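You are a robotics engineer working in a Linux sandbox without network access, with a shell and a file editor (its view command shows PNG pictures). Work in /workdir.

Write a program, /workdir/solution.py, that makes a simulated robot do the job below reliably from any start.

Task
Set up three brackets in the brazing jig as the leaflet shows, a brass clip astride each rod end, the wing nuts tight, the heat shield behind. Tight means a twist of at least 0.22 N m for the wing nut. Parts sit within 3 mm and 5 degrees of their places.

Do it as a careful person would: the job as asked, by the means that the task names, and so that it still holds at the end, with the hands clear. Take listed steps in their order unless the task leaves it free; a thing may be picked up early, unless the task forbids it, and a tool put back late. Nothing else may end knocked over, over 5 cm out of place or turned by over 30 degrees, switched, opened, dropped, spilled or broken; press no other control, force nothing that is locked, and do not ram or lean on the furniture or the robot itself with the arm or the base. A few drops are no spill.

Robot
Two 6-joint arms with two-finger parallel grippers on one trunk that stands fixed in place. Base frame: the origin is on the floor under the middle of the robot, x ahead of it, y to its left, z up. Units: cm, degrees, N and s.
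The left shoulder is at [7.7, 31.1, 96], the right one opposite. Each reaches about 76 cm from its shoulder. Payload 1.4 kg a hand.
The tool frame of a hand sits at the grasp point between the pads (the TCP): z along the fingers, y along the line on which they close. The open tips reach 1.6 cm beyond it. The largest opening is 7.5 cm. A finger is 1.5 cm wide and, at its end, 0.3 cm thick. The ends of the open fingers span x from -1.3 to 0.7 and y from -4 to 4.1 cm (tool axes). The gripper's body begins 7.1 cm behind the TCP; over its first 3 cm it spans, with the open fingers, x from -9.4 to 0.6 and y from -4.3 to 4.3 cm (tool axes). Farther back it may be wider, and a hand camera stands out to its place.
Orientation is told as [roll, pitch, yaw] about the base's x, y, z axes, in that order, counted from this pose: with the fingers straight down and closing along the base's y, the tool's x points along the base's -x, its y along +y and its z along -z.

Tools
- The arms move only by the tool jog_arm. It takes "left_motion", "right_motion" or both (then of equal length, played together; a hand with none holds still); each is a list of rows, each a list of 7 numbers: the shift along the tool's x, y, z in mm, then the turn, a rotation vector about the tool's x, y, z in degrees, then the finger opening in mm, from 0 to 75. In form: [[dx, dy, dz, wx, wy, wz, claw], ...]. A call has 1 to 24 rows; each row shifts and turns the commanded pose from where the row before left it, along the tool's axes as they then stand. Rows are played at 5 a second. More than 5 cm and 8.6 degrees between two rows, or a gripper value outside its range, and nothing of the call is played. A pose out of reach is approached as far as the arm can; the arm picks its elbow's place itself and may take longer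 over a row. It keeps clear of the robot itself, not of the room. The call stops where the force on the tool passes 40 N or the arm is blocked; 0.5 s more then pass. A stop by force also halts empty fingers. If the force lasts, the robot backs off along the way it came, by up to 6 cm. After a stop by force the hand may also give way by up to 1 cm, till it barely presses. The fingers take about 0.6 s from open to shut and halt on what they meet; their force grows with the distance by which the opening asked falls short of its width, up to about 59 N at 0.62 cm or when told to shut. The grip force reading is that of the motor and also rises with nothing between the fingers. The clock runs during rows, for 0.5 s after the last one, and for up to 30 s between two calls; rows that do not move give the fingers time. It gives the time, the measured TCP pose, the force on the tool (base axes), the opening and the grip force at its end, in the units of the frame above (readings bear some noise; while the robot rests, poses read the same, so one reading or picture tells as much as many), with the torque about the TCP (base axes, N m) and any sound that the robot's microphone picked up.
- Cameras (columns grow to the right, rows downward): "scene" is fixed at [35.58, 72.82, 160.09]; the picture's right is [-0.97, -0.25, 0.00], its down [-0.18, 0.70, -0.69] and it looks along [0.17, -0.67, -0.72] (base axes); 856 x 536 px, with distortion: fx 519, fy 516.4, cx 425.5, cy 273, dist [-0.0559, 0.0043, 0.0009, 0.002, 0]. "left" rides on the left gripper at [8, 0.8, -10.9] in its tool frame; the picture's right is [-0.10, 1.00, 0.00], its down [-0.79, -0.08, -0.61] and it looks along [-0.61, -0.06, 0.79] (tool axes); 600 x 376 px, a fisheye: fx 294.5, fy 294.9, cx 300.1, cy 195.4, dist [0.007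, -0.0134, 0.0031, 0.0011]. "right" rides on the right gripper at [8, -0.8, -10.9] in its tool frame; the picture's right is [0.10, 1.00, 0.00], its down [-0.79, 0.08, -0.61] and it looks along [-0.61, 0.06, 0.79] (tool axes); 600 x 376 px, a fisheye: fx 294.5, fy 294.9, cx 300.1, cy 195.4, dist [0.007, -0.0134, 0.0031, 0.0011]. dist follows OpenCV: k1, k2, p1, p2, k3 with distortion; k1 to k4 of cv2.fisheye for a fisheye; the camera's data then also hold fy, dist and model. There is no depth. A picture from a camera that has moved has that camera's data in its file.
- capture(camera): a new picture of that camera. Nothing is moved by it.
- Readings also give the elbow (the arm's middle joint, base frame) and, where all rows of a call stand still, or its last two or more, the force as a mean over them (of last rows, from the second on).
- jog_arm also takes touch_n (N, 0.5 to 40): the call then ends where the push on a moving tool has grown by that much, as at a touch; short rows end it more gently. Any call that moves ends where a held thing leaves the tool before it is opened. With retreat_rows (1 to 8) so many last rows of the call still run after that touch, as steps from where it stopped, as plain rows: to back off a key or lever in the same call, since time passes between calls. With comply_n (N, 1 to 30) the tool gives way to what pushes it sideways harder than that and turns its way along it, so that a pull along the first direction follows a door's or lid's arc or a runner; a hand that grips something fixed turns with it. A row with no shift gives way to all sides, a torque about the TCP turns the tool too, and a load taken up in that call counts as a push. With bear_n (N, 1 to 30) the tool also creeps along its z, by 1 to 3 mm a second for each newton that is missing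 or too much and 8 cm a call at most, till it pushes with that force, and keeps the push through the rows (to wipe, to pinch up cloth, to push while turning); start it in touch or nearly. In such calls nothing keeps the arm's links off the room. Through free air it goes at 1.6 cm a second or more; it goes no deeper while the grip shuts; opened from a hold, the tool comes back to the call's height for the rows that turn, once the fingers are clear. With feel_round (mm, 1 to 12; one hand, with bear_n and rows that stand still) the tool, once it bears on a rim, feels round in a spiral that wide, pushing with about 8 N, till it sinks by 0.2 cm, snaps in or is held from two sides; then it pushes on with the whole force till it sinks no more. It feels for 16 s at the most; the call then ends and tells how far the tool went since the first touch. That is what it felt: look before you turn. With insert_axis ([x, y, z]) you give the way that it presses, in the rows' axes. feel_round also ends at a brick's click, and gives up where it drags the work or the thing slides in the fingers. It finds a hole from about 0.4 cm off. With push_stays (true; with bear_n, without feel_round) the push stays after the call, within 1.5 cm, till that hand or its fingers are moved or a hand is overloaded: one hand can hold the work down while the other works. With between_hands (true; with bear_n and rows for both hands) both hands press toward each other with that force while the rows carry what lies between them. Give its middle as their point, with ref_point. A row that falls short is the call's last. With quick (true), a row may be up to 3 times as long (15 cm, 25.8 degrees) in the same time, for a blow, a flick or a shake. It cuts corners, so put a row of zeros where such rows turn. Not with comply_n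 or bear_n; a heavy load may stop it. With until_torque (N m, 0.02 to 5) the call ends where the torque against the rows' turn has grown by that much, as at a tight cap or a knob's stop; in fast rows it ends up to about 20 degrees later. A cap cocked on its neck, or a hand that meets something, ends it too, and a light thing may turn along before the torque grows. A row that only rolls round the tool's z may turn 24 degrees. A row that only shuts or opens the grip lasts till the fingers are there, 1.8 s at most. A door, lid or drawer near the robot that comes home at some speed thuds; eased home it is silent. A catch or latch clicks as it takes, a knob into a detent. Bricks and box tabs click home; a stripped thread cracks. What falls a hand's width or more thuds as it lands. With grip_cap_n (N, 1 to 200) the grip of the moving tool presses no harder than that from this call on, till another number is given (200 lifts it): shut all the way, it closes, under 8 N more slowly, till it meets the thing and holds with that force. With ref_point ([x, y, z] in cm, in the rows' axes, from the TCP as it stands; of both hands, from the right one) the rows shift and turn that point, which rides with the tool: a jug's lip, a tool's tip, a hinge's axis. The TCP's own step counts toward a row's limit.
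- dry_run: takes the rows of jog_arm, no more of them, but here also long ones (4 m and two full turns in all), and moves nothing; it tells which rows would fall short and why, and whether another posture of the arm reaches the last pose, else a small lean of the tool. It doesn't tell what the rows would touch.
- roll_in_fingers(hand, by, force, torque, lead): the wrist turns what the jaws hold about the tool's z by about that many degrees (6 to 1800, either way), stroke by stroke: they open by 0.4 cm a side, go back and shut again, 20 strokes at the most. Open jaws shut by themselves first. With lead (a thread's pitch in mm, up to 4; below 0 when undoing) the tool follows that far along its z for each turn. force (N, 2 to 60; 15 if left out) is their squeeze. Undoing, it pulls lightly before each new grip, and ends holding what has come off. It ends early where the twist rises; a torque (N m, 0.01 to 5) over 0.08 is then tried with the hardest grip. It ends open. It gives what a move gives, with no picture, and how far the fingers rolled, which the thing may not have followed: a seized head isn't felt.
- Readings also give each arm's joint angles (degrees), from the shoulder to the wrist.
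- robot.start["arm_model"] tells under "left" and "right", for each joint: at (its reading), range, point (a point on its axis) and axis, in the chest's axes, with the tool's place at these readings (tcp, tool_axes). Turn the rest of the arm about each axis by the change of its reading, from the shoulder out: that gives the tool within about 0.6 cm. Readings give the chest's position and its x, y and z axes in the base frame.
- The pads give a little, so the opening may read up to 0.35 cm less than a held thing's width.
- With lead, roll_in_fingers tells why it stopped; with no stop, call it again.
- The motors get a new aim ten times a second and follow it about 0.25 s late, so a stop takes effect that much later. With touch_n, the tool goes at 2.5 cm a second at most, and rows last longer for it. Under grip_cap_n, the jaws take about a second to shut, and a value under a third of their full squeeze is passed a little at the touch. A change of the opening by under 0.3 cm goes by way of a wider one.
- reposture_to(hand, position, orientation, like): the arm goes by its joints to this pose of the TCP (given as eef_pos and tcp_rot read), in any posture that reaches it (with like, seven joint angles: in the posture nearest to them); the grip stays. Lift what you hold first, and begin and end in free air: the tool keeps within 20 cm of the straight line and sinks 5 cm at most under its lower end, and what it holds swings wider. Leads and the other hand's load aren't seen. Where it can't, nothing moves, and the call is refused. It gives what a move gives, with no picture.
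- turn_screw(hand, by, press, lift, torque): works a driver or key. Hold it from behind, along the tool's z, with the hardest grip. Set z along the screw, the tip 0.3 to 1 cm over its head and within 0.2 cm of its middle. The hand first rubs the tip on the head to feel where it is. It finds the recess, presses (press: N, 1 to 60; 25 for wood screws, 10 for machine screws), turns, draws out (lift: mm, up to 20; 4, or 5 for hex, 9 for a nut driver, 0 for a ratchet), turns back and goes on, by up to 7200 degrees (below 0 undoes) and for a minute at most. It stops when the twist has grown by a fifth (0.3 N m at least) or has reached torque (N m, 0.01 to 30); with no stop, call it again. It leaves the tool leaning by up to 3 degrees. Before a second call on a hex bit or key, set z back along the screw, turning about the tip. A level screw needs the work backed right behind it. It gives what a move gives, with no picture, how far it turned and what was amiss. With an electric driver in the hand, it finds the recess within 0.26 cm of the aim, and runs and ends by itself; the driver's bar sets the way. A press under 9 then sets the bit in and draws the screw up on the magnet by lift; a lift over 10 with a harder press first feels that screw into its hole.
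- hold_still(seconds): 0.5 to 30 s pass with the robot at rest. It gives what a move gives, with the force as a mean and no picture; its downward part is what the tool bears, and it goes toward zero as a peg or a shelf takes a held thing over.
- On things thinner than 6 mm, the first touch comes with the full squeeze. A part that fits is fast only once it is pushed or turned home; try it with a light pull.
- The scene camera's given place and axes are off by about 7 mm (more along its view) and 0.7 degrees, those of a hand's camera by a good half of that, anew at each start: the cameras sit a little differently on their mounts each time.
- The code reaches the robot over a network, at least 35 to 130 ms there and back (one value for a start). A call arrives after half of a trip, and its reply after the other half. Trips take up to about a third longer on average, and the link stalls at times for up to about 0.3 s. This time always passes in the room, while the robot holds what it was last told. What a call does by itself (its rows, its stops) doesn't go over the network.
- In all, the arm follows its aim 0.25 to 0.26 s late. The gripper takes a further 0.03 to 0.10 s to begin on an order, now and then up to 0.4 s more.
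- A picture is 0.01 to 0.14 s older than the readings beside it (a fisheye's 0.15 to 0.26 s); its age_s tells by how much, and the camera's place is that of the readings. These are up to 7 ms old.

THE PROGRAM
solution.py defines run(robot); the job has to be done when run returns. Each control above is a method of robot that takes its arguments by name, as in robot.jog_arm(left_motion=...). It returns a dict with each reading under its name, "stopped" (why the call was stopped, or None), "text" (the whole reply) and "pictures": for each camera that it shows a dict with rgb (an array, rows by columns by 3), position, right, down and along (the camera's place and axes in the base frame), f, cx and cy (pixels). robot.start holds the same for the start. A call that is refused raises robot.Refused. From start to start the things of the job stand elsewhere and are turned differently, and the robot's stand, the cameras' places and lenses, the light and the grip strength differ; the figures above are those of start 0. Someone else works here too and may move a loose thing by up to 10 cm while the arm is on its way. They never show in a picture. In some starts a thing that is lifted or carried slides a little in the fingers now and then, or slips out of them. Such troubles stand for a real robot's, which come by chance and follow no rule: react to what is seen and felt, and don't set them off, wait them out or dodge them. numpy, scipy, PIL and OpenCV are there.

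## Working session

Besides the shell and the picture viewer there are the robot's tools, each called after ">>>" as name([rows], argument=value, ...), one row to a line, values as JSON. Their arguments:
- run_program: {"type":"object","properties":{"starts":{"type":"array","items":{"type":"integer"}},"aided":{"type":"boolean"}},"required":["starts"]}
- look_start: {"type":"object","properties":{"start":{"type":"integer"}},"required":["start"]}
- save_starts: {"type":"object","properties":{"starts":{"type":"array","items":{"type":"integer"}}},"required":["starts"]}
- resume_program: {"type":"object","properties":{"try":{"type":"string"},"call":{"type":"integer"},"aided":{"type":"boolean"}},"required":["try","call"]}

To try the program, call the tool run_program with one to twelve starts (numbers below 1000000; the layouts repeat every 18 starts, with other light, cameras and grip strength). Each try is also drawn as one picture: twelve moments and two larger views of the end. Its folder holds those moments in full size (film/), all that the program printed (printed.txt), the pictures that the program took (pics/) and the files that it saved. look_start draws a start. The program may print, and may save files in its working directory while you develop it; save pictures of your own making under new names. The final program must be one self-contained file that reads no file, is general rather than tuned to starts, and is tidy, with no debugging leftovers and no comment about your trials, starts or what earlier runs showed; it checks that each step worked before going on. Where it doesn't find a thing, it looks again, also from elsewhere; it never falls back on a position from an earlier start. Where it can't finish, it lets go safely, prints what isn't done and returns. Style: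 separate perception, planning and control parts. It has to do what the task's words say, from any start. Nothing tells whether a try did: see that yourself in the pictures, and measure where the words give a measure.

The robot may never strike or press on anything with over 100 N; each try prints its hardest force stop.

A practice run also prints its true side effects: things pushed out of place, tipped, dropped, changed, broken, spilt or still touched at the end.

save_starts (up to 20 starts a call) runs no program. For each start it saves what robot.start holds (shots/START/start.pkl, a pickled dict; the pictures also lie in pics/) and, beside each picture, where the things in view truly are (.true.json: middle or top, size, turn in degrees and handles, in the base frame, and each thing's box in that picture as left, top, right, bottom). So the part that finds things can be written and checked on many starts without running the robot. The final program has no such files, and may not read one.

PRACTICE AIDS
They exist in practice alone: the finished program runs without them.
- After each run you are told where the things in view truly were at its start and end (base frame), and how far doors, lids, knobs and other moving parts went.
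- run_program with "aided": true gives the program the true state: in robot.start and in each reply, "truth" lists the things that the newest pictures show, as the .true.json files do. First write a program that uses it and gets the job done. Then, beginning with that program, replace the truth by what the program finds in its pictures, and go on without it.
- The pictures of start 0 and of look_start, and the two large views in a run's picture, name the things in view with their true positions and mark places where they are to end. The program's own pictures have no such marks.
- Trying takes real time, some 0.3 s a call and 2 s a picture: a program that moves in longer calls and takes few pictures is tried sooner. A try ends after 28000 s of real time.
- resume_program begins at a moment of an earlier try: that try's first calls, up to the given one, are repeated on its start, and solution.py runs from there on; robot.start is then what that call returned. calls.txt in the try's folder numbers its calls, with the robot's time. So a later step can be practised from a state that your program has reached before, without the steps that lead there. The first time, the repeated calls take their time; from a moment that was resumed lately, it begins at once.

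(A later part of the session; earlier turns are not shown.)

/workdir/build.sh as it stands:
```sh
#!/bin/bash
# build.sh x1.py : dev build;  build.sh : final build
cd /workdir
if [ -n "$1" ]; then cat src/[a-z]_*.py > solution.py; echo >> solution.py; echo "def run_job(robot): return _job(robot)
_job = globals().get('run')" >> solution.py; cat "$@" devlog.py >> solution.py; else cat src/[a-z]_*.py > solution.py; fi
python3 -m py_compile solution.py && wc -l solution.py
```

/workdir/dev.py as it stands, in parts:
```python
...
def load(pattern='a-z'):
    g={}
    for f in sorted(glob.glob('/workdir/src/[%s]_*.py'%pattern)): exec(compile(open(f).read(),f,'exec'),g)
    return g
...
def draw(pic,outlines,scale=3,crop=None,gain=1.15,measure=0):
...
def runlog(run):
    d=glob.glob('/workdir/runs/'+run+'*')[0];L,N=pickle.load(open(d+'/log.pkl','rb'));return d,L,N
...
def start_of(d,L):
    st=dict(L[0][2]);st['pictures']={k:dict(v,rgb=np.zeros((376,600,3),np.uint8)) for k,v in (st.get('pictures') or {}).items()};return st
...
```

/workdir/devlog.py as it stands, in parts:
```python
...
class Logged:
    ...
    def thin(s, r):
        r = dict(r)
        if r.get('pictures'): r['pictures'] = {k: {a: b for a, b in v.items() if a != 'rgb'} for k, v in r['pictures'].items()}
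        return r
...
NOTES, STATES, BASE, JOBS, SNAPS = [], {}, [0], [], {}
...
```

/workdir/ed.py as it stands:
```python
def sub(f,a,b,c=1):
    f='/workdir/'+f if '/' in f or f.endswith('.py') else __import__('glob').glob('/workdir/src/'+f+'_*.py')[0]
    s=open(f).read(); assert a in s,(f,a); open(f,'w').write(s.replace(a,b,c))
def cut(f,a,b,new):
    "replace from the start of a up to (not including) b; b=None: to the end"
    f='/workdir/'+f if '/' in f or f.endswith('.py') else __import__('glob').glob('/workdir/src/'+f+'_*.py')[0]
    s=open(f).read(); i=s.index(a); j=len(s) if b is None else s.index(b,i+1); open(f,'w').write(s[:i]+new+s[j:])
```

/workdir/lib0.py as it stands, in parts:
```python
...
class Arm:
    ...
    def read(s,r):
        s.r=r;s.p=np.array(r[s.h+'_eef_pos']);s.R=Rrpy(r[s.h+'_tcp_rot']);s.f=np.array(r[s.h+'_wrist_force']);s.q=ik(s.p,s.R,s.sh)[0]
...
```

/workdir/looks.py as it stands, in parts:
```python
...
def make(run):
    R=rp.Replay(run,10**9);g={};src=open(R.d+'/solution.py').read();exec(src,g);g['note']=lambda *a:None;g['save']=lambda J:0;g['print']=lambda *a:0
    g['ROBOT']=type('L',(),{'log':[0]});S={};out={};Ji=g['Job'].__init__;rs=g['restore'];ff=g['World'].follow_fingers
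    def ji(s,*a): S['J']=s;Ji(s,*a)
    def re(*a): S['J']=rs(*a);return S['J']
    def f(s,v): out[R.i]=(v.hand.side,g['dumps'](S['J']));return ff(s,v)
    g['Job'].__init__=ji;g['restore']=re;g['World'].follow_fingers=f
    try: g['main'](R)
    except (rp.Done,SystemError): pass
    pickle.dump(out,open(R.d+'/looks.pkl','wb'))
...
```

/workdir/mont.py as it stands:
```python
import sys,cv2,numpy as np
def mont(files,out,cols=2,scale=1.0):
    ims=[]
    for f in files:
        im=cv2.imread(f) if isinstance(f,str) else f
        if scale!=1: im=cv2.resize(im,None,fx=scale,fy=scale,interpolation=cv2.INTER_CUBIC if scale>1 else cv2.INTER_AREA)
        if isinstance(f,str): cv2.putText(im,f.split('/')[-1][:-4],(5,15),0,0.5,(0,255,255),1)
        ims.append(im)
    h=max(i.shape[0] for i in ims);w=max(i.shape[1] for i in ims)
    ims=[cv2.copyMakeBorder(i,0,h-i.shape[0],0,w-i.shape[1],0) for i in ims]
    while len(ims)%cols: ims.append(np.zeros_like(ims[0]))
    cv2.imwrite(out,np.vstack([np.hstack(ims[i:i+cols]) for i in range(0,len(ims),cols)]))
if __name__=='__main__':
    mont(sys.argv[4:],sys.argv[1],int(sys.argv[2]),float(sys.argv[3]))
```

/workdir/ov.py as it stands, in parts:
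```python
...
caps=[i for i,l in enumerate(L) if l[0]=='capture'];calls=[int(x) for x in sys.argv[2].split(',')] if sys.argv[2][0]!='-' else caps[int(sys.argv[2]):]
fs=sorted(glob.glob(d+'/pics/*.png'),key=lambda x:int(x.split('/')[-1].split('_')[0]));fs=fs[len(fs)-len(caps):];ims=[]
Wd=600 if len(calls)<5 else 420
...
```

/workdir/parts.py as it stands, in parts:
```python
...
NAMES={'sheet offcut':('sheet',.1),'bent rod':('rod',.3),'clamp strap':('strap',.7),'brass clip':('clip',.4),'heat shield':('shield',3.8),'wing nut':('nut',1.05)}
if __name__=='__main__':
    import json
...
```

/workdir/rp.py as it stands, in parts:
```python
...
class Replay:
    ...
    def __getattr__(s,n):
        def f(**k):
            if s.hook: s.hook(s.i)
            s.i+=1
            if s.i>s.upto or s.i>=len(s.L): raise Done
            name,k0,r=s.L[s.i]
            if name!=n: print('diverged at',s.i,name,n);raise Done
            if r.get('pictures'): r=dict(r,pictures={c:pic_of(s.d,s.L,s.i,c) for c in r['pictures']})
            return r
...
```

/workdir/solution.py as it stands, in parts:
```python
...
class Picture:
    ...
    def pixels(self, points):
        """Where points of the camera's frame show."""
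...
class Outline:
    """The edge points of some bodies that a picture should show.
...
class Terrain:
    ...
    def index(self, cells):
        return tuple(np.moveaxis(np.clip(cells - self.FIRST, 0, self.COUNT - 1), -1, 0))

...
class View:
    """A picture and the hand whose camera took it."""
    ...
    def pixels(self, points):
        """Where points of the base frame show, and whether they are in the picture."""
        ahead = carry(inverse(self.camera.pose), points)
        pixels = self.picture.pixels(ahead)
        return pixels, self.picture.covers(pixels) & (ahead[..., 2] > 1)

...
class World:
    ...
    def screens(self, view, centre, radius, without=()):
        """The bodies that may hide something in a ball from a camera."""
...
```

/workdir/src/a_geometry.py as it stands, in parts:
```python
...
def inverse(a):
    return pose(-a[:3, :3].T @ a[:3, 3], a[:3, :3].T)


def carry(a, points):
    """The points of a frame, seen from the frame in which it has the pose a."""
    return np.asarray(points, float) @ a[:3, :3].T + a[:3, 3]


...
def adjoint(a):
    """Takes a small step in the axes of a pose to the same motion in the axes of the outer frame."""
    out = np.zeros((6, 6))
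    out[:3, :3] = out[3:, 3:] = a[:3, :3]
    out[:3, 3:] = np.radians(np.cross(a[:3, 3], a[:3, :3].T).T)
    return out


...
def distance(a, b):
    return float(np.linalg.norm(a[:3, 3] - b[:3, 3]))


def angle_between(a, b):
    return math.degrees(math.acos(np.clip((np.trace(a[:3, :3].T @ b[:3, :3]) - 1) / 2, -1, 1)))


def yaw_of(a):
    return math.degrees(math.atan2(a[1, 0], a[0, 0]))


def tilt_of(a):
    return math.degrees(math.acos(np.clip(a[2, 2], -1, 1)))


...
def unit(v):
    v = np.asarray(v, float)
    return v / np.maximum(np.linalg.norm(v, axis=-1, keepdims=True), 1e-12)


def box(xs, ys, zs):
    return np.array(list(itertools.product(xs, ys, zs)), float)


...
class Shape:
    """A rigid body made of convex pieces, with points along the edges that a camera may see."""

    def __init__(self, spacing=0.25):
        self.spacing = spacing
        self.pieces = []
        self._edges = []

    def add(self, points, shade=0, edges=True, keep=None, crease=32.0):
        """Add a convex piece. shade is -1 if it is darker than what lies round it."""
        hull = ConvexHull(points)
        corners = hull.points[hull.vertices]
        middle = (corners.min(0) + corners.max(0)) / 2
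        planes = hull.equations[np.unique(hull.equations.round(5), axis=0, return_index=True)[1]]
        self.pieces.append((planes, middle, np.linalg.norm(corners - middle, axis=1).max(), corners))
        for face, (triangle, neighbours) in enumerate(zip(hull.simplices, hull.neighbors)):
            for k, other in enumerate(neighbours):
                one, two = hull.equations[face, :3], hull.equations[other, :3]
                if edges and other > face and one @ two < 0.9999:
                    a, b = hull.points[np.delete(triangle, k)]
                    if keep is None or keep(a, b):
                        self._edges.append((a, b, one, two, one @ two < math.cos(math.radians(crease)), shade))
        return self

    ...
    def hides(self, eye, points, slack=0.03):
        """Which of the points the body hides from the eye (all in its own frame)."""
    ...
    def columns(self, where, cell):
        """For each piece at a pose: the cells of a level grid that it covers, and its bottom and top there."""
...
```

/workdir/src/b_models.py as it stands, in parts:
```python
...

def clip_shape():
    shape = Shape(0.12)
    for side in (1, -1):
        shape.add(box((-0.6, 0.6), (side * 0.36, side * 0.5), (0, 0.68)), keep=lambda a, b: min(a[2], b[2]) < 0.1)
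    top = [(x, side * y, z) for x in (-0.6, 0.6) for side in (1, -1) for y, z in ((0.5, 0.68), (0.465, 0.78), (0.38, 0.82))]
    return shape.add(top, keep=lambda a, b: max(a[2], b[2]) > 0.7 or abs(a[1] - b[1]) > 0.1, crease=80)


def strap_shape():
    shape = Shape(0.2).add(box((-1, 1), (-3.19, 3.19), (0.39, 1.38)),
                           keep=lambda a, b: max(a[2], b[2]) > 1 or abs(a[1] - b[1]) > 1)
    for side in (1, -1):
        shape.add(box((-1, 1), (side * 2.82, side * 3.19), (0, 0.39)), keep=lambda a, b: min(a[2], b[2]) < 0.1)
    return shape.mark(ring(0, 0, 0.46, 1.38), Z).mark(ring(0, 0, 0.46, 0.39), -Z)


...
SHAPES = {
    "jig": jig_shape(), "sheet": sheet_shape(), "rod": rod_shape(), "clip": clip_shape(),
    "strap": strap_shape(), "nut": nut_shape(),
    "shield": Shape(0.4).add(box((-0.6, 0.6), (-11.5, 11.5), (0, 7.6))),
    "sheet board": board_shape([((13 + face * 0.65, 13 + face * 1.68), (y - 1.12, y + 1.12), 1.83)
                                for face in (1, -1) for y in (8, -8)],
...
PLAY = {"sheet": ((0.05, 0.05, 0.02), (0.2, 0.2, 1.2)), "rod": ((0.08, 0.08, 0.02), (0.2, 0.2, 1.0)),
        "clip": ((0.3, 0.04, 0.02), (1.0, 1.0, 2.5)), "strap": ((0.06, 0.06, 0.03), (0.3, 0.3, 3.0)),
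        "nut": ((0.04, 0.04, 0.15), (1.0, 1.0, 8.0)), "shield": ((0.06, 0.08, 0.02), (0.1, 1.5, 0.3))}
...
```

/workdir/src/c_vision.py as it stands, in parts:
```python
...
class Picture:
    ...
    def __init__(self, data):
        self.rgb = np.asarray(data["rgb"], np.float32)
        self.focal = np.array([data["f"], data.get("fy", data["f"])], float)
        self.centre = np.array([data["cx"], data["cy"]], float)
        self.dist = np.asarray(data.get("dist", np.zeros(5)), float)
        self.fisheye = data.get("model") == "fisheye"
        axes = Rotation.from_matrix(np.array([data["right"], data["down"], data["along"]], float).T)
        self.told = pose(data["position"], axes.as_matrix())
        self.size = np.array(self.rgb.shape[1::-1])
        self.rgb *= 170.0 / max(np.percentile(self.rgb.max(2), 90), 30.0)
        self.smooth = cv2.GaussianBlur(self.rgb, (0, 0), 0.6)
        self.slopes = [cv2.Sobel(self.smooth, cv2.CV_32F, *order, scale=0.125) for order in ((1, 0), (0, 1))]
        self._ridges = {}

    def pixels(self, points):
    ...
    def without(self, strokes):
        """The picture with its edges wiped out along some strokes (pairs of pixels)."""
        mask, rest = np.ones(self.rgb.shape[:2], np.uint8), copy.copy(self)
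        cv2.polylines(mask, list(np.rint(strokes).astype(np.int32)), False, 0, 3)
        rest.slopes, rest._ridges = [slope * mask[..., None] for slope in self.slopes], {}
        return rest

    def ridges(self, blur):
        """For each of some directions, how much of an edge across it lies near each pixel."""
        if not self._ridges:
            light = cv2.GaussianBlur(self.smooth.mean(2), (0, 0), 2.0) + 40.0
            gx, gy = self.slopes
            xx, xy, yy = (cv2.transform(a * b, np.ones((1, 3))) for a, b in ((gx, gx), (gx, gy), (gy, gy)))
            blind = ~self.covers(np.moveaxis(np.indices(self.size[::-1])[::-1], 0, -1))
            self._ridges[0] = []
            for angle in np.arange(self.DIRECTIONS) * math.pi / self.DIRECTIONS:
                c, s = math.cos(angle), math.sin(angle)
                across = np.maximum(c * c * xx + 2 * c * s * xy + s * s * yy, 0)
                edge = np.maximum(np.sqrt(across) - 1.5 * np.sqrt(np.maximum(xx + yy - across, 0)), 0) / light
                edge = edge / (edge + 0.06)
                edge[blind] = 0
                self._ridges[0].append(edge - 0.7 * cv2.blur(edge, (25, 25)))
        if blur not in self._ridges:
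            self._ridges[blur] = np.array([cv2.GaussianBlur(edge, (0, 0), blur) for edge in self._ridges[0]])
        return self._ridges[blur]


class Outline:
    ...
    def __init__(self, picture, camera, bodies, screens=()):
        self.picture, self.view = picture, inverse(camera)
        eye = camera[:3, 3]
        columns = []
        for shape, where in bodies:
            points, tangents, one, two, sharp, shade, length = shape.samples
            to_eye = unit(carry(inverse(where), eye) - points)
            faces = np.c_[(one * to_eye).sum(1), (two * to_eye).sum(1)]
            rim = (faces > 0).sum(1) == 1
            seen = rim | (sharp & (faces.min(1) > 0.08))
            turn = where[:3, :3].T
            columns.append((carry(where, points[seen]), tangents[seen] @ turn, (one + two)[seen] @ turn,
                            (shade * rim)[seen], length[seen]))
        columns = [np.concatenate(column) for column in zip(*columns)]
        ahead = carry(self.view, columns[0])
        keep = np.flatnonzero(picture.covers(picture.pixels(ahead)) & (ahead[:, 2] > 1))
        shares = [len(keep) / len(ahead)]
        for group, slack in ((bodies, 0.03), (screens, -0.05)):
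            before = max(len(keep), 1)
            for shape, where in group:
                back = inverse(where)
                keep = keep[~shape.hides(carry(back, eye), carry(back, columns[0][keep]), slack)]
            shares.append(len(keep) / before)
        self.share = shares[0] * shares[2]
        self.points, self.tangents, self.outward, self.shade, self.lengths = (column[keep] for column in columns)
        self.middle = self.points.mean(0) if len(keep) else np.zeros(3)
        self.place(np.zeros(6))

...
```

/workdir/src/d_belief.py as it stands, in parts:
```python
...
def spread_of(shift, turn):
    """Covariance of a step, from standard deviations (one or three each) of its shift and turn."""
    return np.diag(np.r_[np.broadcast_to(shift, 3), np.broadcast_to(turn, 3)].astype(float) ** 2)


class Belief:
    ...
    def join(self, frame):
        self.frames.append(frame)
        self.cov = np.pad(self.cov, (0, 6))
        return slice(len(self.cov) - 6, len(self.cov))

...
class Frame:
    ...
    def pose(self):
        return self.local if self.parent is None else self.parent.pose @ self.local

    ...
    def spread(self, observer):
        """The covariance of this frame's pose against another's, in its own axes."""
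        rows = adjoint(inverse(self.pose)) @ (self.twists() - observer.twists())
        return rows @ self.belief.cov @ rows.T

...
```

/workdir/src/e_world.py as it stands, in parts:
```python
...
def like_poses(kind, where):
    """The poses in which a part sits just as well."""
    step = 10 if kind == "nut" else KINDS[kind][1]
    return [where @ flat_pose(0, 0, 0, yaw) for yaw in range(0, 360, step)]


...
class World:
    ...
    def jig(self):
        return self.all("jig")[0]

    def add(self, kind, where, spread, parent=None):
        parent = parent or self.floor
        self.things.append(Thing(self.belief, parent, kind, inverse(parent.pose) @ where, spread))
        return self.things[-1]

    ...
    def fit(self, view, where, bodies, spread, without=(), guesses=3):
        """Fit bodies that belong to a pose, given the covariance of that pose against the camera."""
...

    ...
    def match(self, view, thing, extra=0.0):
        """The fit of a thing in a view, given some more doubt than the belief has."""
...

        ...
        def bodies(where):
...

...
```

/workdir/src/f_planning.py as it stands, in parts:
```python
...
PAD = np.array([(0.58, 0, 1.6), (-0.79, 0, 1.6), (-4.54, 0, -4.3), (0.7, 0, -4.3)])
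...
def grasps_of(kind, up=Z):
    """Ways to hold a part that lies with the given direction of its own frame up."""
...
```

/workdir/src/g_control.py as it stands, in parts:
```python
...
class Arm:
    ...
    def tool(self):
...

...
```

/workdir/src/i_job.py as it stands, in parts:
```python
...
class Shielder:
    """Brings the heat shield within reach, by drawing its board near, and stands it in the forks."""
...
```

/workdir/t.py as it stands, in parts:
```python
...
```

```bash
cd /workdir
cat > s.py <<'E'
from dev import *
globals().update(load('a-f'))
d,L,N=runlog('030_start3');S=pickle.load(open(d+'/snaps.pkl','rb'))
for i in (45,51,54,71,80,85,182,188):
    side,C,T,w,th=S[i];s=min([p for k,p in th if k=='sheet'],key=lambda p:distance(p,T))
    print(i,'pad in sheet',carry(inverse(s)@T,PAD[:2]).round(2).tolist(),'z axis',(inverse(s)@T)[:3,2])
for g in sorted(grasps_of('sheet'),key=lambda g:g.cost)[::12][:22]: print('%.2f'%g.cost,carry(g.tool,PAD[:2]).round(2).tolist(),g.tool[:3,2])
import re
for f in sorted(glob.glob('runs/0[12]*/log.pkl')+glob.glob('runs/030*/log.pkl')):
    L,N=pickle.load(open(f,'rb'))
    for i,l in enumerate(L):
        m=[x for x in l[2].get('text','').split('\n') if 'out of reach' in x or 'short by' in x]
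        if m: print(f.split('/')[1],i,m[0][-110:])
    for i,a in N:
        if a[0]=='resync': print(f.split('/')[1],i,a)
E
python3 s.py | cut -c1-200
```

```text
45 pad in sheet [[0.05, 0.18, 0.56], [0.21, -0.77, 1.53]] z axis [ 0.13 -0.69 -0.71]
51 pad in sheet [[-0.0, -0.04, 0.7], [-0.06, -0.7, 1.89]] z axis [-0.01 -0.87 -0.49]
54 pad in sheet [[-0.0, 0.03, 0.7], [-0.06, -0.64, 1.89]] z axis [-0.01 -0.87 -0.49]
71 pad in sheet [[0.07, 0.27, 1.77], [0.17, -0.84, 2.57]] z axis [ 0.05 -0.58 -0.82]
80 pad in sheet [[0.0, 0.15, -0.53], [-0.0, -0.97, 0.26]] z axis [ 0.   -0.57 -0.82]
85 pad in sheet [[0.09, -0.04, -1.02], [0.07, -1.37, -0.72]] z axis [ 0.05 -0.22 -0.97]
182 pad in sheet [[0.17, 0.0, 0.72], [0.32, -0.95, 1.7]] z axis [ 0.13 -0.7  -0.7 ]
188 pad in sheet [[0.01, 0.5, -0.55], [-0.03, -0.47, 0.42]] z axis [-0.01 -0.71 -0.71]
0.42 [[0.0, 0.5, -0.45], [0.0, -0.79, 0.02]] [ 0.   -0.34 -0.94]
0.53 [[0.0, 1.1, -0.45], [0.0, -0.19, 0.02]] [ 0.   -0.34 -0.94]
0.57 [[0.0, 0.2, -0.45], [0.0, 1.44, 0.13]] [ 0.    0.42 -0.91]
0.64 [[0.0, 0.86, -0.33], [0.0, -0.5, -0.45]] [ 0.    0.09 -1.  ]
0.71 [[0.0, 0.0, -0.45], [0.0, 0.97, 0.52]] [ 0.    0.71 -0.71]
0.75 [[0.0, 0.7, 0.02], [0.0, -0.67, 0.02]] [ 0.  0. -1.]
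0.78 [[0.0, 2.5, -0.45], [0.0, 1.15, -0.21]] [ 0.   -0.17 -0.98]
0.82 [[0.0, 1.4, -0.45], [0.0, 2.64, 0.13]] [ 0.    0.42 -0.91]
0.85 [[0.0, -0.25, -0.21], [0.0, 1.1, -0.45]] [ 0.   -0.17 -0.98]
0.92 [[0.0, -1.4, 0.02], [0.0, -0.03, 0.02]] [ 0.  0. -1.]
0.94 [[0.0, 2.76, -0.33], [0.0, 1.4, -0.45]] [ 0.    0.09 -1.  ]
0.98 [[0.0, 0.4, -0.45], [0.0, -0.39, 0.67]] [ 0.   -0.82 -0.57]
1.02 [[0.0, 3.8, -0.45], [0.0, 2.44, -0.33]] [ 0.   -0.09 -1.  ]
1.07 [[0.0, 2.6, -0.45], [0.0, 3.84, 0.13]] [ 0.    0.42 -0.91]
1.13 [[0.0, 1.9, -0.45], [0.0, 0.85, 0.43]] [ 0.   -0.64 -0.77]
1.20 [[0.0, -1.1, 0.02], [0.0, -2.47, 0.02]] [ 0.  0. -1.]
1.24 [[0.0, 3.7, -0.45], [0.0, 4.99, 0.02]] [ 0.    0.34 -0.94]
1.29 [[0.0, 3.4, -0.45], [0.0, 4.77, -0.45]] [ 0.  0. -1.]
1.35 [[0.0, 3.2, -0.45], [0.0, 2.08, 0.34]] [ 0.   -0.57 -0.82]
1.46 [[0.0, 2.76, 0.14], [0.0, 1.4, 0.02]] [ 0.    0.09 -1.  ]
1.53 [[0.0, 3.8, 0.02], [0.0, 2.43, 0.02]] [ 0.  0. -1.]
1.66 [[0.0, -0.4, 0.02], [0.0, -1.75, 0.26]] [ 0.   -0.17 -0.98]
022_start8 26  far as the arm can: row 9 (row 9: joint 4 at its end (1 is at the shoulder); short by 0.3 cm and 9.0 degrees)
022_start8 27 far as the arm can: row 2 (row 2: joint 4 at its end (1 is at the shoulder); short by 0.2 cm and 16.0 degrees)
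022_start8 30 far as the arm can: row 2 (row 2: joint 4 at its end (1 is at the shoulder); short by 0.3 cm and 17.0 degrees)
022_start8 31 far as the arm can: row 2 (row 2: joint 4 at its end (1 is at the shoulder); short by 0.2 cm and 17.0 degrees)
030_start3 52  far as the arm can: row 7 (row 7: joint 6 at its end (1 is at the shoulder); short by 0.5 cm and 6.0 degrees)
030_start3 82 ('resync', array([ 4.72,  5.71,  1.56, -7.39, 15.84, -5.19]))
```

```bash
cd /workdir && cat > s.py <<'E'
from dev import *
globals().update(load('a-f'))
d,L,N=runlog('030_start3');S=pickle.load(open(d+'/snaps.pkl','rb'))
print(L[51][2]['truth'][0])
for i in (45,51,54,65,71,80,85,98,182,188):
    side,C,T,w,th=S[i];s=min([p for k,p in th if k=='sheet'],key=lambda p:distance(p,T))
    tr=[t for t in L[i][2]['truth'] if 'sheet' in t['name']];t=min(tr,key=lambda t:np.linalg.norm(t['centre']-s[:3,3]))
    print(i,carry(s,SHAPES['sheet'].middle),'%.1f %.1f'%(yaw_of(s),tilt_of(s)),t['centre'],t['yaw']+90,t['tilt'])
E
python3 s.py | cut -c1-400; du -sh runs; df -h . | tail -1; ls *.py
```

```text
{'name': 'sheet offcut', 'centre': [38.8, 33.4, 78.5], 'size': [9.8, 4.8, 0.2], 'yaw': -76.0, 'tilt': 1, 'foot_top_z': [78.4, 78.7]}
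45 [38.1  33.82 75.93] 2.4 0.3 [38.5, 33.9, 75.9] 2.0 0
51 [38.19 33.97 77.37] 14.7 16.1 [38.8, 33.4, 78.5] 14.0 1
54 [38.39 33.81 79.52] 7.7 9.9 [38.8, 33.4, 80.7] 7.0 6
65 [38.45 33.54 75.91] 12.5 1.1 [38.8, 33.7, 75.9] 13.0 0
71 [38.45 33.49 75.89] 12.5 1.0 [38.8, 33.7, 75.9] 13.0 0
80 [38.79 33.17 79.6 ] 21.4 9.1 [39.1, 33.3, 79.6] 22.0 9
85 [44.11 -4.95 84.89] -1.3 20.9 [44.4, -4.6, 85.0] 0.0 22
98 [44.02 -5.94 82.47] -0.1 0.7 [44.4, -5.7, 82.5] 0.0 4
182 [46.15 33.85 75.94] -2.6 0.1 [46.5, 34.0, 75.9] -3.0 0
188 [46.25 33.36 78.53] 8.7 0.6 [46.6, 33.5, 78.4] 9.0 1
985M	runs
/dev/vda        252G  2.5G   79G   4% /
anyfit.py
ba0.py
dev.py
devlog.py
e1.py
e2.py
e3.py
e4.py
ed.py
fing.py
jig2.py
jig3.py
jigfit.py
k0.py
k1.py
kin.py
kin2.py
kin3.py
leaf.py
lib0.py
looks.py
mkstate.py
mont.py
notes.py
ov.py
partfit.py
partfit2.py
parts.py
pv.py
rp.py
s.py
sim0.py
solution.py
t.py
t1.py
t10.py
t11.py
t12.py
t13.py
t14.py
t15.py
t16.py
t17.py
t18.py
t19.py
t2.py
t20.py
t21.py
t22.py
t3.py
t30.py
t31.py
t4.py
t5.py
t6.py
t7.py
t8.py
t9.py
x1.py
x2.py
x3.py
x4.py
x5.py
x6.py
x6_strokes.py
x7.py
x8.py
x9.py
xa.py
```

```bash
cd /workdir && mkdir -p old && mv t[0-9].py t1[0-9].py t2[01].py t.py e[1-4].py k[01].py kin*.py jig*.py partfit*.py parts.py anyfit.py ba0.py fing.py leaf.py x[1-8]*.py old/ 2>/dev/null
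cat > caselog.py <<'E'

CASES, _depth = [], [0]
def _record(name):
    inner = getattr(World, name)
    def outer(self, view, *args):
        if not _depth[0]:
            import io, zlib
            f = io.BytesIO(); ids = {id(v): ('shape', k) for k, v in SHAPES.items()}
            ids.update({id(v): ('class', k) for k, v in globals().items() if isinstance(v, type) and k[0].isupper() and k != 'Rotation'})
            class P(pickle.Pickler):
                def persistent_id(s, o): return ids.get(id(o))
            P(f).dump((self, args))
            CASES.append((len(ROBOT.log) - 1, name, getattr(args[0], 'kind', args[0]) if args else '', zlib.compress(f.getvalue(), 1)))
        _depth[0] += 1
        try: return inner(self, view, *args)
        finally: _depth[0] -= 1
    setattr(World, name, outer)
for _n in ('follow_widely', 'follow_held', 'reconsider', 'sits', 'choose', 'discover', 'follow_parts'):
    if hasattr(World, _n): _record(_n)
_run = run
def run(robot):
    _run(robot); pickle.dump(CASES, open('cases.pkl', 'wb'))
E
sed -i 's/cat "$@" devlog.py >>/cat "$@" devlog.py caselog.py >>/' build.sh
cat > replay.py <<'E'
"replay.py RUN: feed a run's replies to its own program, to get cases.pkl"
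from dev import *
import os,tempfile,shutil
d,L,N=runlog(sys.argv[1]);g={'__name__':'m'}
exec(open(d+'/solution.py').read()+open('caselog.py').read(),g)
caps=[i for i,l in enumerate(L) if l[0]=='capture']
fs=sorted(glob.glob(d+'/pics/*.png'),key=lambda x:int(x.split('/')[-1].split('_')[0]));fs=fs[len(fs)-len(caps):]
class R:
    start=start_of(d,L);i=0
    class Refused(Exception): pass
    def __getattr__(s,n):
        def f(**k):
            s.i+=1
            if s.i>=len(L) or L[s.i][0]!=n: print('diverged',s.i);raise SystemError
            r=dict(L[s.i][2])
            if n=='capture': r['pictures']={k['camera']:dict(r['pictures'][k['camera']],rgb=cv2.imread(fs[caps.index(s.i)])[...,::-1].copy())}
            return r
        return f
t=tempfile.mkdtemp();os.chdir(t);g['run'](R());shutil.copy('cases.pkl',d);print(len(g['CASES']),os.path.getsize('cases.pkl')>>20,'MB')
E
cat > cases.py <<'E'
from dev import *
import io,zlib,functools
G=load('a-f');G['note']=lambda *a:NOTES.append(a);NOTES=[];globals().update({k:v for k,v in G.items() if k[0]!='_'})
@functools.cache
def rundata(run):
    d,L,N=runlog(run);caps=[i for i,l in enumerate(L) if l[0]=='capture']
    fs=sorted(glob.glob(d+'/pics/*.png'),key=lambda x:int(x.split('/')[-1].split('_')[0]));fs=fs[len(fs)-len(caps):]
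    return L,dict(zip(caps,fs)),pickle.load(open(d+'/cases.pkl','rb'))
class U(pickle.Unpickler):
    def persistent_load(s,p): return SHAPES[p[1]] if p[0]=='shape' else G[p[1]]
def cases(run,names=None,kinds=None,calls=None):
    L,F,C=rundata(run)
    for i,name,kind,blob in C:
        if (names and name not in names) or (kinds and kind not in kinds) or (calls and i not in calls): continue
        W,args=U(io.BytesIO(zlib.decompress(blob))).load();side=L[i][1]['camera']
        view=View(dict(L[i][2]['pictures'][side],rgb=cv2.imread(F[i])[...,::-1].copy()),W.hands[side])
        NOTES.clear();yield i,name,W,view,args
def zoom(view,W,centre,bodies,half=40,size=240,txt='',without=()):
    px=view.pixels(np.array(centre))[0];O=[Outline(view.picture,view.camera.pose,bodies,W.screens(view,centre,3,without))] if bodies else []
    im=draw(view.picture,O,size/2/half,(px[0]-half,px[1]-half,px[0]+half,px[1]+half));im=cv2.resize(im,(size,size));cv2.putText(im,txt,(3,14),0,.45,(0,255,255),1);return im
E
(python3 replay.py 029_start101 > /tmp/r1.txt 2>&1; python3 replay.py 030_start3 >> /tmp/r1.txt 2>&1) & (python3 replay.py 029_start120 > /tmp/r2.txt 2>&1;  python3 replay.py 030_start12 >> /tmp/r2.txt 2>&1); wait; cat /tmp/r1.txt /tmp/r2.txt
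```

```text
Not done: the right bracket, from its rod on: a rod lies out of reach.
Not done: the left bracket, from its clip on: a clip would not sit.
Not done: the heat shield, the shield does not sit right.
Not done: the middle bracket, its sheet seems out of place.
real 394 cpu 394 calls 955
288 75 MB
True
real 99 cpu 92 calls 300
64 9 MB
Not done: the right bracket, from its clip on: a clip would not sit.
Not done: the heat shield, the shield does not sit right.
real 542 cpu 577 calls 1217
341 320 MB
True
real 33 cpu 43 calls 152
33 3 MB
```

```bash
cd /workdir && cat > s.py <<'E'
from cases import *
ims=[]
for run in('029_start101','029_start120'):
  for name,step in(('reconsider',5),('follow_widely',9),('sits',7)):
    for k,(i,n,W,view,args) in enumerate(c for c in cases(run,[name],['clip'])):
        if k%step or k//step>3: continue
        t=args[0];ims.append(zoom(view,W,t.centre,[],22,200,'%d %s'%(i,n[:4])))
print(len(ims));mont(ims,'v/a.png',6)
E
python3 s.py
```

```text
24
```

View /workdir/v/a.png

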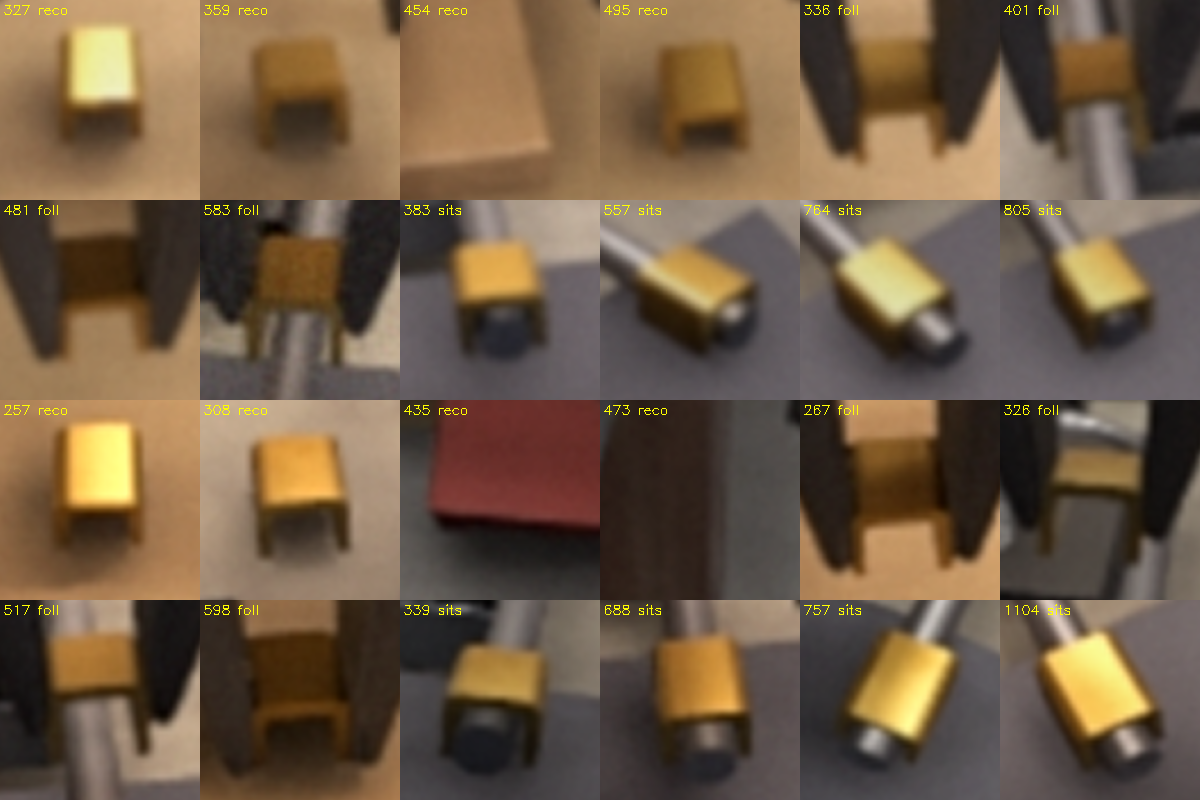

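```bash
cd /workdir && cat > s.py <<'E'
from cases import *
ims=[];P=[]
for run in('029_start101','029_start120'):
  for name,step in(('reconsider',5),('follow_widely',9),('sits',7)):
    for k,(i,n,W,view,args) in enumerate(c for c in cases(run,[name],['clip'])):
        if k%step or k//step>3: continue
        t=args[0];r,g,b=np.moveaxis(view.picture.rgb,-1,0)
        f=(g-b)/(g+b+20)
        px=view.pixels(t.centre)[0].astype(int);P.append(view.picture.rgb[px[1]-22:px[1]+22,px[0]-22:px[0]+22].copy())
        view.picture.rgb=np.repeat(np.clip(40+f*330,0,255)[...,None],3,2)
        ims.append(zoom(view,W,t.centre,[],22,200,'%d %s'%(i,n[:4])))
print(len(ims));mont(ims,'v/a.png',6)
E
python3 s.py
```

```text
24
```

View /workdir/v/a.png

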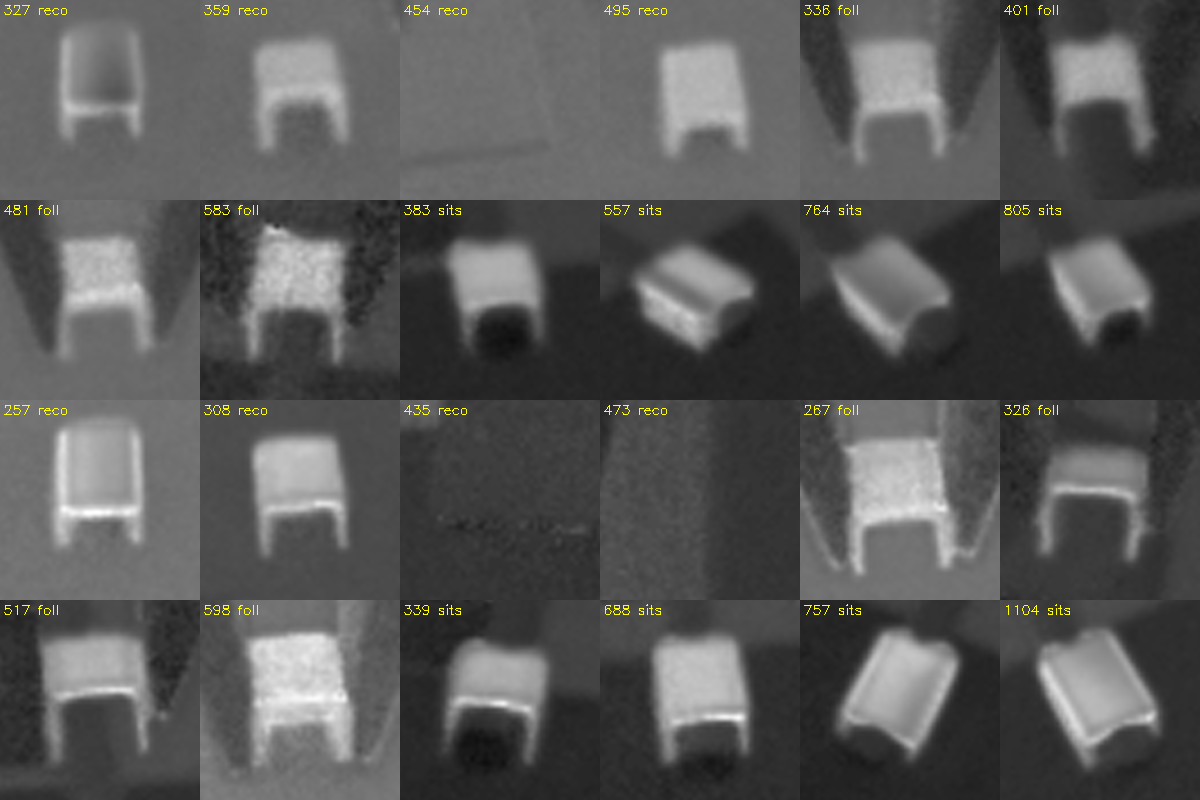

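```bash
cd /workdir && cat > e.py <<'E'
from ed import *
sub('a','''    """A rigid body made of convex pieces, with points along the edges that a camera may see."""

    def __init__(self, spacing=0.25):
        self.spacing = spacing
''','''    """A rigid body made of convex pieces, with points along the edges that a camera may see.

    A brass body is told by its colour, which shows only its silhouette.
    """

    def __init__(self, spacing=0.25, brass=False):
        self.spacing, self.brass = spacing, brass
''')
sub('a','shade is -1 if it is darker than what lies round it.','shade is -1 or 1 if it shows darker or lighter than what lies round it.')
cut('b','def clip_shape','def strap_shape','''def clip_shape():
    shape = Shape(0.1, brass=True)
    for side in (1, -1):
        shape.add(box((-0.6, 0.6), (side * 0.36, side * 0.5), (0, 0.68)), shade=1, crease=170)
    top = [(x, side * y, z) for x in (-0.6, 0.6) for side in (1, -1) for y, z in ((0.5, 0.68), (0.465, 0.78), (0.38, 0.82))]
    return shape.add(top, shade=1, crease=170)


''')
sub('c','''        self.smooth = cv2.GaussianBlur(self.rgb, (0, 0), 0.6)
        self.slopes = [cv2.Sobel(self.smooth, cv2.CV_32F, *order, scale=0.125) for order in ((1, 0), (0, 1))]
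        self._ridges = {}
''','''        self.show(cv2.GaussianBlur(self.rgb, (0, 0), 0.6), 1)

    def show(self, smooth, mask):
        self.smooth, self.mask, self._ridges, self._brass = smooth, mask, {}, None
        self.slopes = [mask * cv2.Sobel(smooth, cv2.CV_32F, *order, scale=0.125) for order in ((1, 0), (0, 1))]
        return self

    @property
    def brass(self):
        """The picture in shades of grey that tell how little blue there is, as on brass."""
        if self._brass is None:
            _, green, blue = cv2.split(self.smooth)
            shades = 60 + 300 * np.maximum((green - blue) / (np.minimum(green + blue, 220) + 25), 0)
            self._brass = copy.copy(self).show(cv2.merge([shades] * 3), self.mask)
        return self._brass
''')
cut('c','        mask, rest = np.ones','    def ridges','''        mask = np.ones(self.rgb.shape[:2], np.uint8)
        cv2.polylines(mask, list(np.rint(strokes).astype(np.int32)), False, 0, 3)
        return copy.copy(self).show(self.smooth, mask[..., None])

''')
sub('c','''        self.picture, self.view = picture, inverse(camera)
''','''        self.picture, self.view = picture.brass if bodies[0][0].brass else picture, inverse(camera)
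''')
sub('c','''            to_eye = unit(carry(inverse(where), eye) - points)
''','''            own_eye = carry(inverse(where), eye)
            to_eye = unit(own_eye - points)
''')
sub('c','''            turn = where[:3, :3].T
            columns.append((carry(where, points[seen]), tangents[seen] @ turn, (one + two)[seen] @ turn,
''','''            outward = unit(np.cross(tangents, to_eye))
            outward *= np.sign((outward * (one + two)).sum(1))[:, None]
            if shape.brass:
                seen[seen] = ~shape.hides(own_eye, (points + 0.09 * outward - 3 * to_eye)[seen], 0.0)
            turn = where[:3, :3].T
            columns.append((carry(where, points[seen]), tangents[seen] @ turn, outward[seen] @ turn,
''')
E
python3 e.py; cat > s.py <<'E'
from cases import *
ims=[]
for run in('029_start101','029_start120'):
  for name,step in(('reconsider',5),('follow_widely',9),('sits',7)):
    for k,(i,n,W,view,args) in enumerate(c for c in cases(run,[name],['clip'])):
        if k%step or k//step>3: continue
        t=args[0];f=W.match(view,t,spread_of(.15,3))
        b=[(t.shape,t.pose@f.motion)] if f else []
        view.picture.rgb=view.picture.brass.smooth
        ims.append(zoom(view,W,t.centre,b,22,200,'%d %s %.2f'%(i,n[:4],f.merit if f else 0),[t]))
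print(len(ims));mont(ims,'v/a.png',6)
E
python3 s.py
```

```text
24
```

View /workdir/v/a.png

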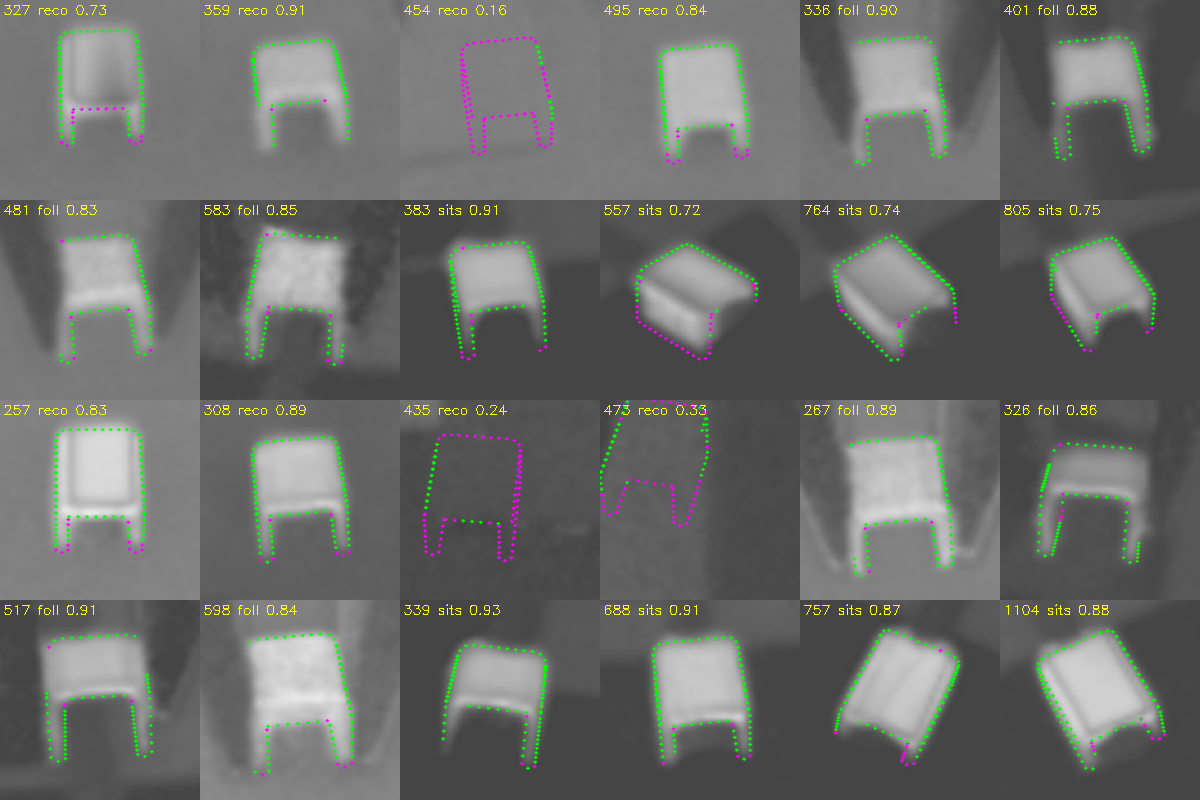

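```bash
cd /workdir && cat > s.py <<'E'
from cases import *
import collections
R=collections.defaultdict(list)
for run in sys.argv[1:]:
    for i,n,W,view,(t,seat) in cases(run,['sits']):
        where=min(like_poses(t.kind,W.jig.pose@seat),key=lambda w:angle_between(w,t.pose))
        to=adjoint(inverse(where)@W.jig.pose);blur=to@W.jig.spread(view.camera)@to.T
        s=W.fit(view,where,[(t.shape,where)],spread_of(*PLAY[t.kind])+blur,[t],2);f=W.match(view,t,spread_of(.3,4))
        if not s or not f: R[t.kind].append('%d:none'%i);continue
        o=inverse(where)@t.pose@f.motion;dd=carry(o,t.shape.middle)-t.shape.middle
        R[t.kind].append('%d:%.2f/%.2f d%.2f a%.0f n%.0f/%.0f'%(i,s.merit,f.merit,np.linalg.norm(dd),angle_between(o,np.eye(4)),s.outline.size,f.outline.size))
for k,v in R.items(): print(k,' | '.join(v).replace('0.','.'))
E
python3 s.py 029_start101 > /tmp/a.txt & python3 s.py 029_start120; wait; cat /tmp/a.txt
```

```text
sheet 68:.85/.87 d.05 a0 n81/82 | 114:.90/.91 d.03 a1 n124/122 | 143:.96/.97 d.03 a0 n118/118 | 1184:.90/.91 d.04 a1 n94/94 | 1187:.92/.94 d.30 a1 n88/80 | 1195:.97/.98 d.04 a1 n100/100
rod 175:.65/.68 d.06 a1 n95/94 | 207:.68/.69 d.08 a0 n111/113 | 252:.63/.64 d.07 a0 n138/142 | 1184:.73/.70 d.09 a1 n73/74 | 1187:.72/.79 d.38 a3 n66/53 | 1190:.64/.55 d.32 a3 n68/62 | 1195:.66/.67 d.58 a3 n121/89
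clip 339:.87/.91 d.13 a3 n30/25 | 367:.75/.91 d.21 a1 n26/22 | 370:.80/.96 d.17 a1 n25/6 | 527:.84/.91 d.18 a1 n32/25 | 575:.88/.93 d.23 a2 n33/14 | 630:.86/.96 d.41 a1 n35/29 | 633:.85/.92 d.28 a3 n33/24 | 688:.90/.92 d.20 a0 n33/33 | 743:.89/.89 d.18 a2 n34/32 | 746:.82/.82 d.08 a3 n34/34 | 746:.77/.94 d.08 a0 n26/13 | 749:.83/.92 d.09 a1 n29/17 | 749:.73/.84 d.20 a1 n22/13 | 752:.90/.94 d.20 a3 n39/37 | 757:.85/.89 d.08 a1 n32/23 | 1088:.87/.96 d.02 a0 n31/14 | 1088:.76/.89 d.05 a1 n27/17 | 1091:.82/.95 d.12 a1 n29/13 | 1091:.69/.86 d.18 a1 n21/13 | 1096:.85/.88 d.15 a1 n33/27 | 1099:.83/.92 d.07 a1 n29/15 | 1104:.85/.99 d.03 a0 n31/13 | 1104:.77/.93 d.06 a0 n27/12 | 1107:.84/.91 d.06 a1 n28/18 | 1110:.81/.91 d.10 a2 n29/18 | 1110:.68/.88 d.17 a1 n21/8 | 1138:.91/.91 d.12 a1 n34/35 | 1184:.84/.89 d.09 a4 n35/33 | 1184:.74/.94 d.07 a1 n26/12 | 1187:.76/.90 d.05 a1 n31/22 | 1187:.65/.89 d.19 a1 n21/9 | 1190:.90/.94 d.11 a1 n34/20
strap 805:.50/.89 d.20 a7 n116/80 | 808:.86/.88 d.23 a1 n98/97 | 844:.90/.93 d.04 a1 n125/108 | 1184:.83/.84 d.06 a1 n91/72 | 1187:.83/.86 d.11 a1 n94/74
nut 881:.76/.77 d.33 a6 n63/52 | 995:.72/.74 d.11 a4 n67/66
shield 1178:.28/.94 d.89 a5 n148/146 | 1181:.27/.95 d.98 a5 n192/193
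sheet 71:.59/.75 d.13 a1 n70/61 | 74:.70/.90 d.18 a2 n108/100 | 105:.82/.85 d.10 a1 n104/104 | 152:.85/.85 d.08 a1 n122/122 | 181:.82/.88 d.17 a2 n110/106 | 923:.89/.92 d.09 a1 n91/84 | 926:.80/.92 d.37 a1 n92/81 | 929:.77/.92 d.11 a2 n101/94 | 934:.96/.98 d.05 a1 n106/101
rod 217:.73/.65 d.97 a3 n92/58 | 264:.60/.61 d.49 a3 n115/102 | 923:.71/.74 d.03 a1 n107/108 | 926:.69/.83 d.15 a2 n62/36 | 929:.60/.65 d.41 a4 n58/50
clip 383:.80/.91 d.11 a2 n29/24 | 386:.75/.94 d.18 a1 n25/10 | 413:.80/.95 d.12 a3 n31/22 | 445:.85/.89 d.37 a2 n31/15 | 448:.81/.86 d.40 a3 n30/30 | 554:.68/.96 d.16 a1 n26/12 | 557:.76/.93 d.16 a1 n28/11 | 557:.54/.82 d.17 a0 n19/12 | 560:.71/.93 d.16 a1 n26/6 | 593:.91/.94 d.10 a2 n31/23 | 598:.68/.93 d.18 a1 n26/12 | 601:.86/.96 d.17 a1 n32/17 | 604:.69/.95 d.19 a1 n28/13 | 604:.57/.89 d.13 a1 n19/9 | 764:.71/.92 d.18 a1 n25/11 | 764:.63/.90 d.13 a0 n19/8 | 767:.78/.88 d.17 a2 n30/21 | 767:.69/.89 d.16 a1 n24/10 | 797:.91/.94 d.16 a1 n31/21 | 802:.76/.94 d.19 a1 n21/11 | 802:.59/.91 d.19 a0 n19/7 | 805:.70/.94 d.18 a2 n24/10 | 865:.92/.95 d.10 a1 n31/24 | 868:.88/.89 d.16 a1 n23/23 | 926:.71/.84 d.20 a1 n25/13 | 926:.62/.86 d.12 a1 n18/8
strap 638:.88/.89 d.09 a0 n125/125 | 926:.81/.84 d.16 a1 n84/65
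nut 671:.76/.77 d.17 a1 n64/65
shield 917:.23/.91 d.79 a6 n140/132 | 920:.26/.66 d2.26 a18 n190/182
```

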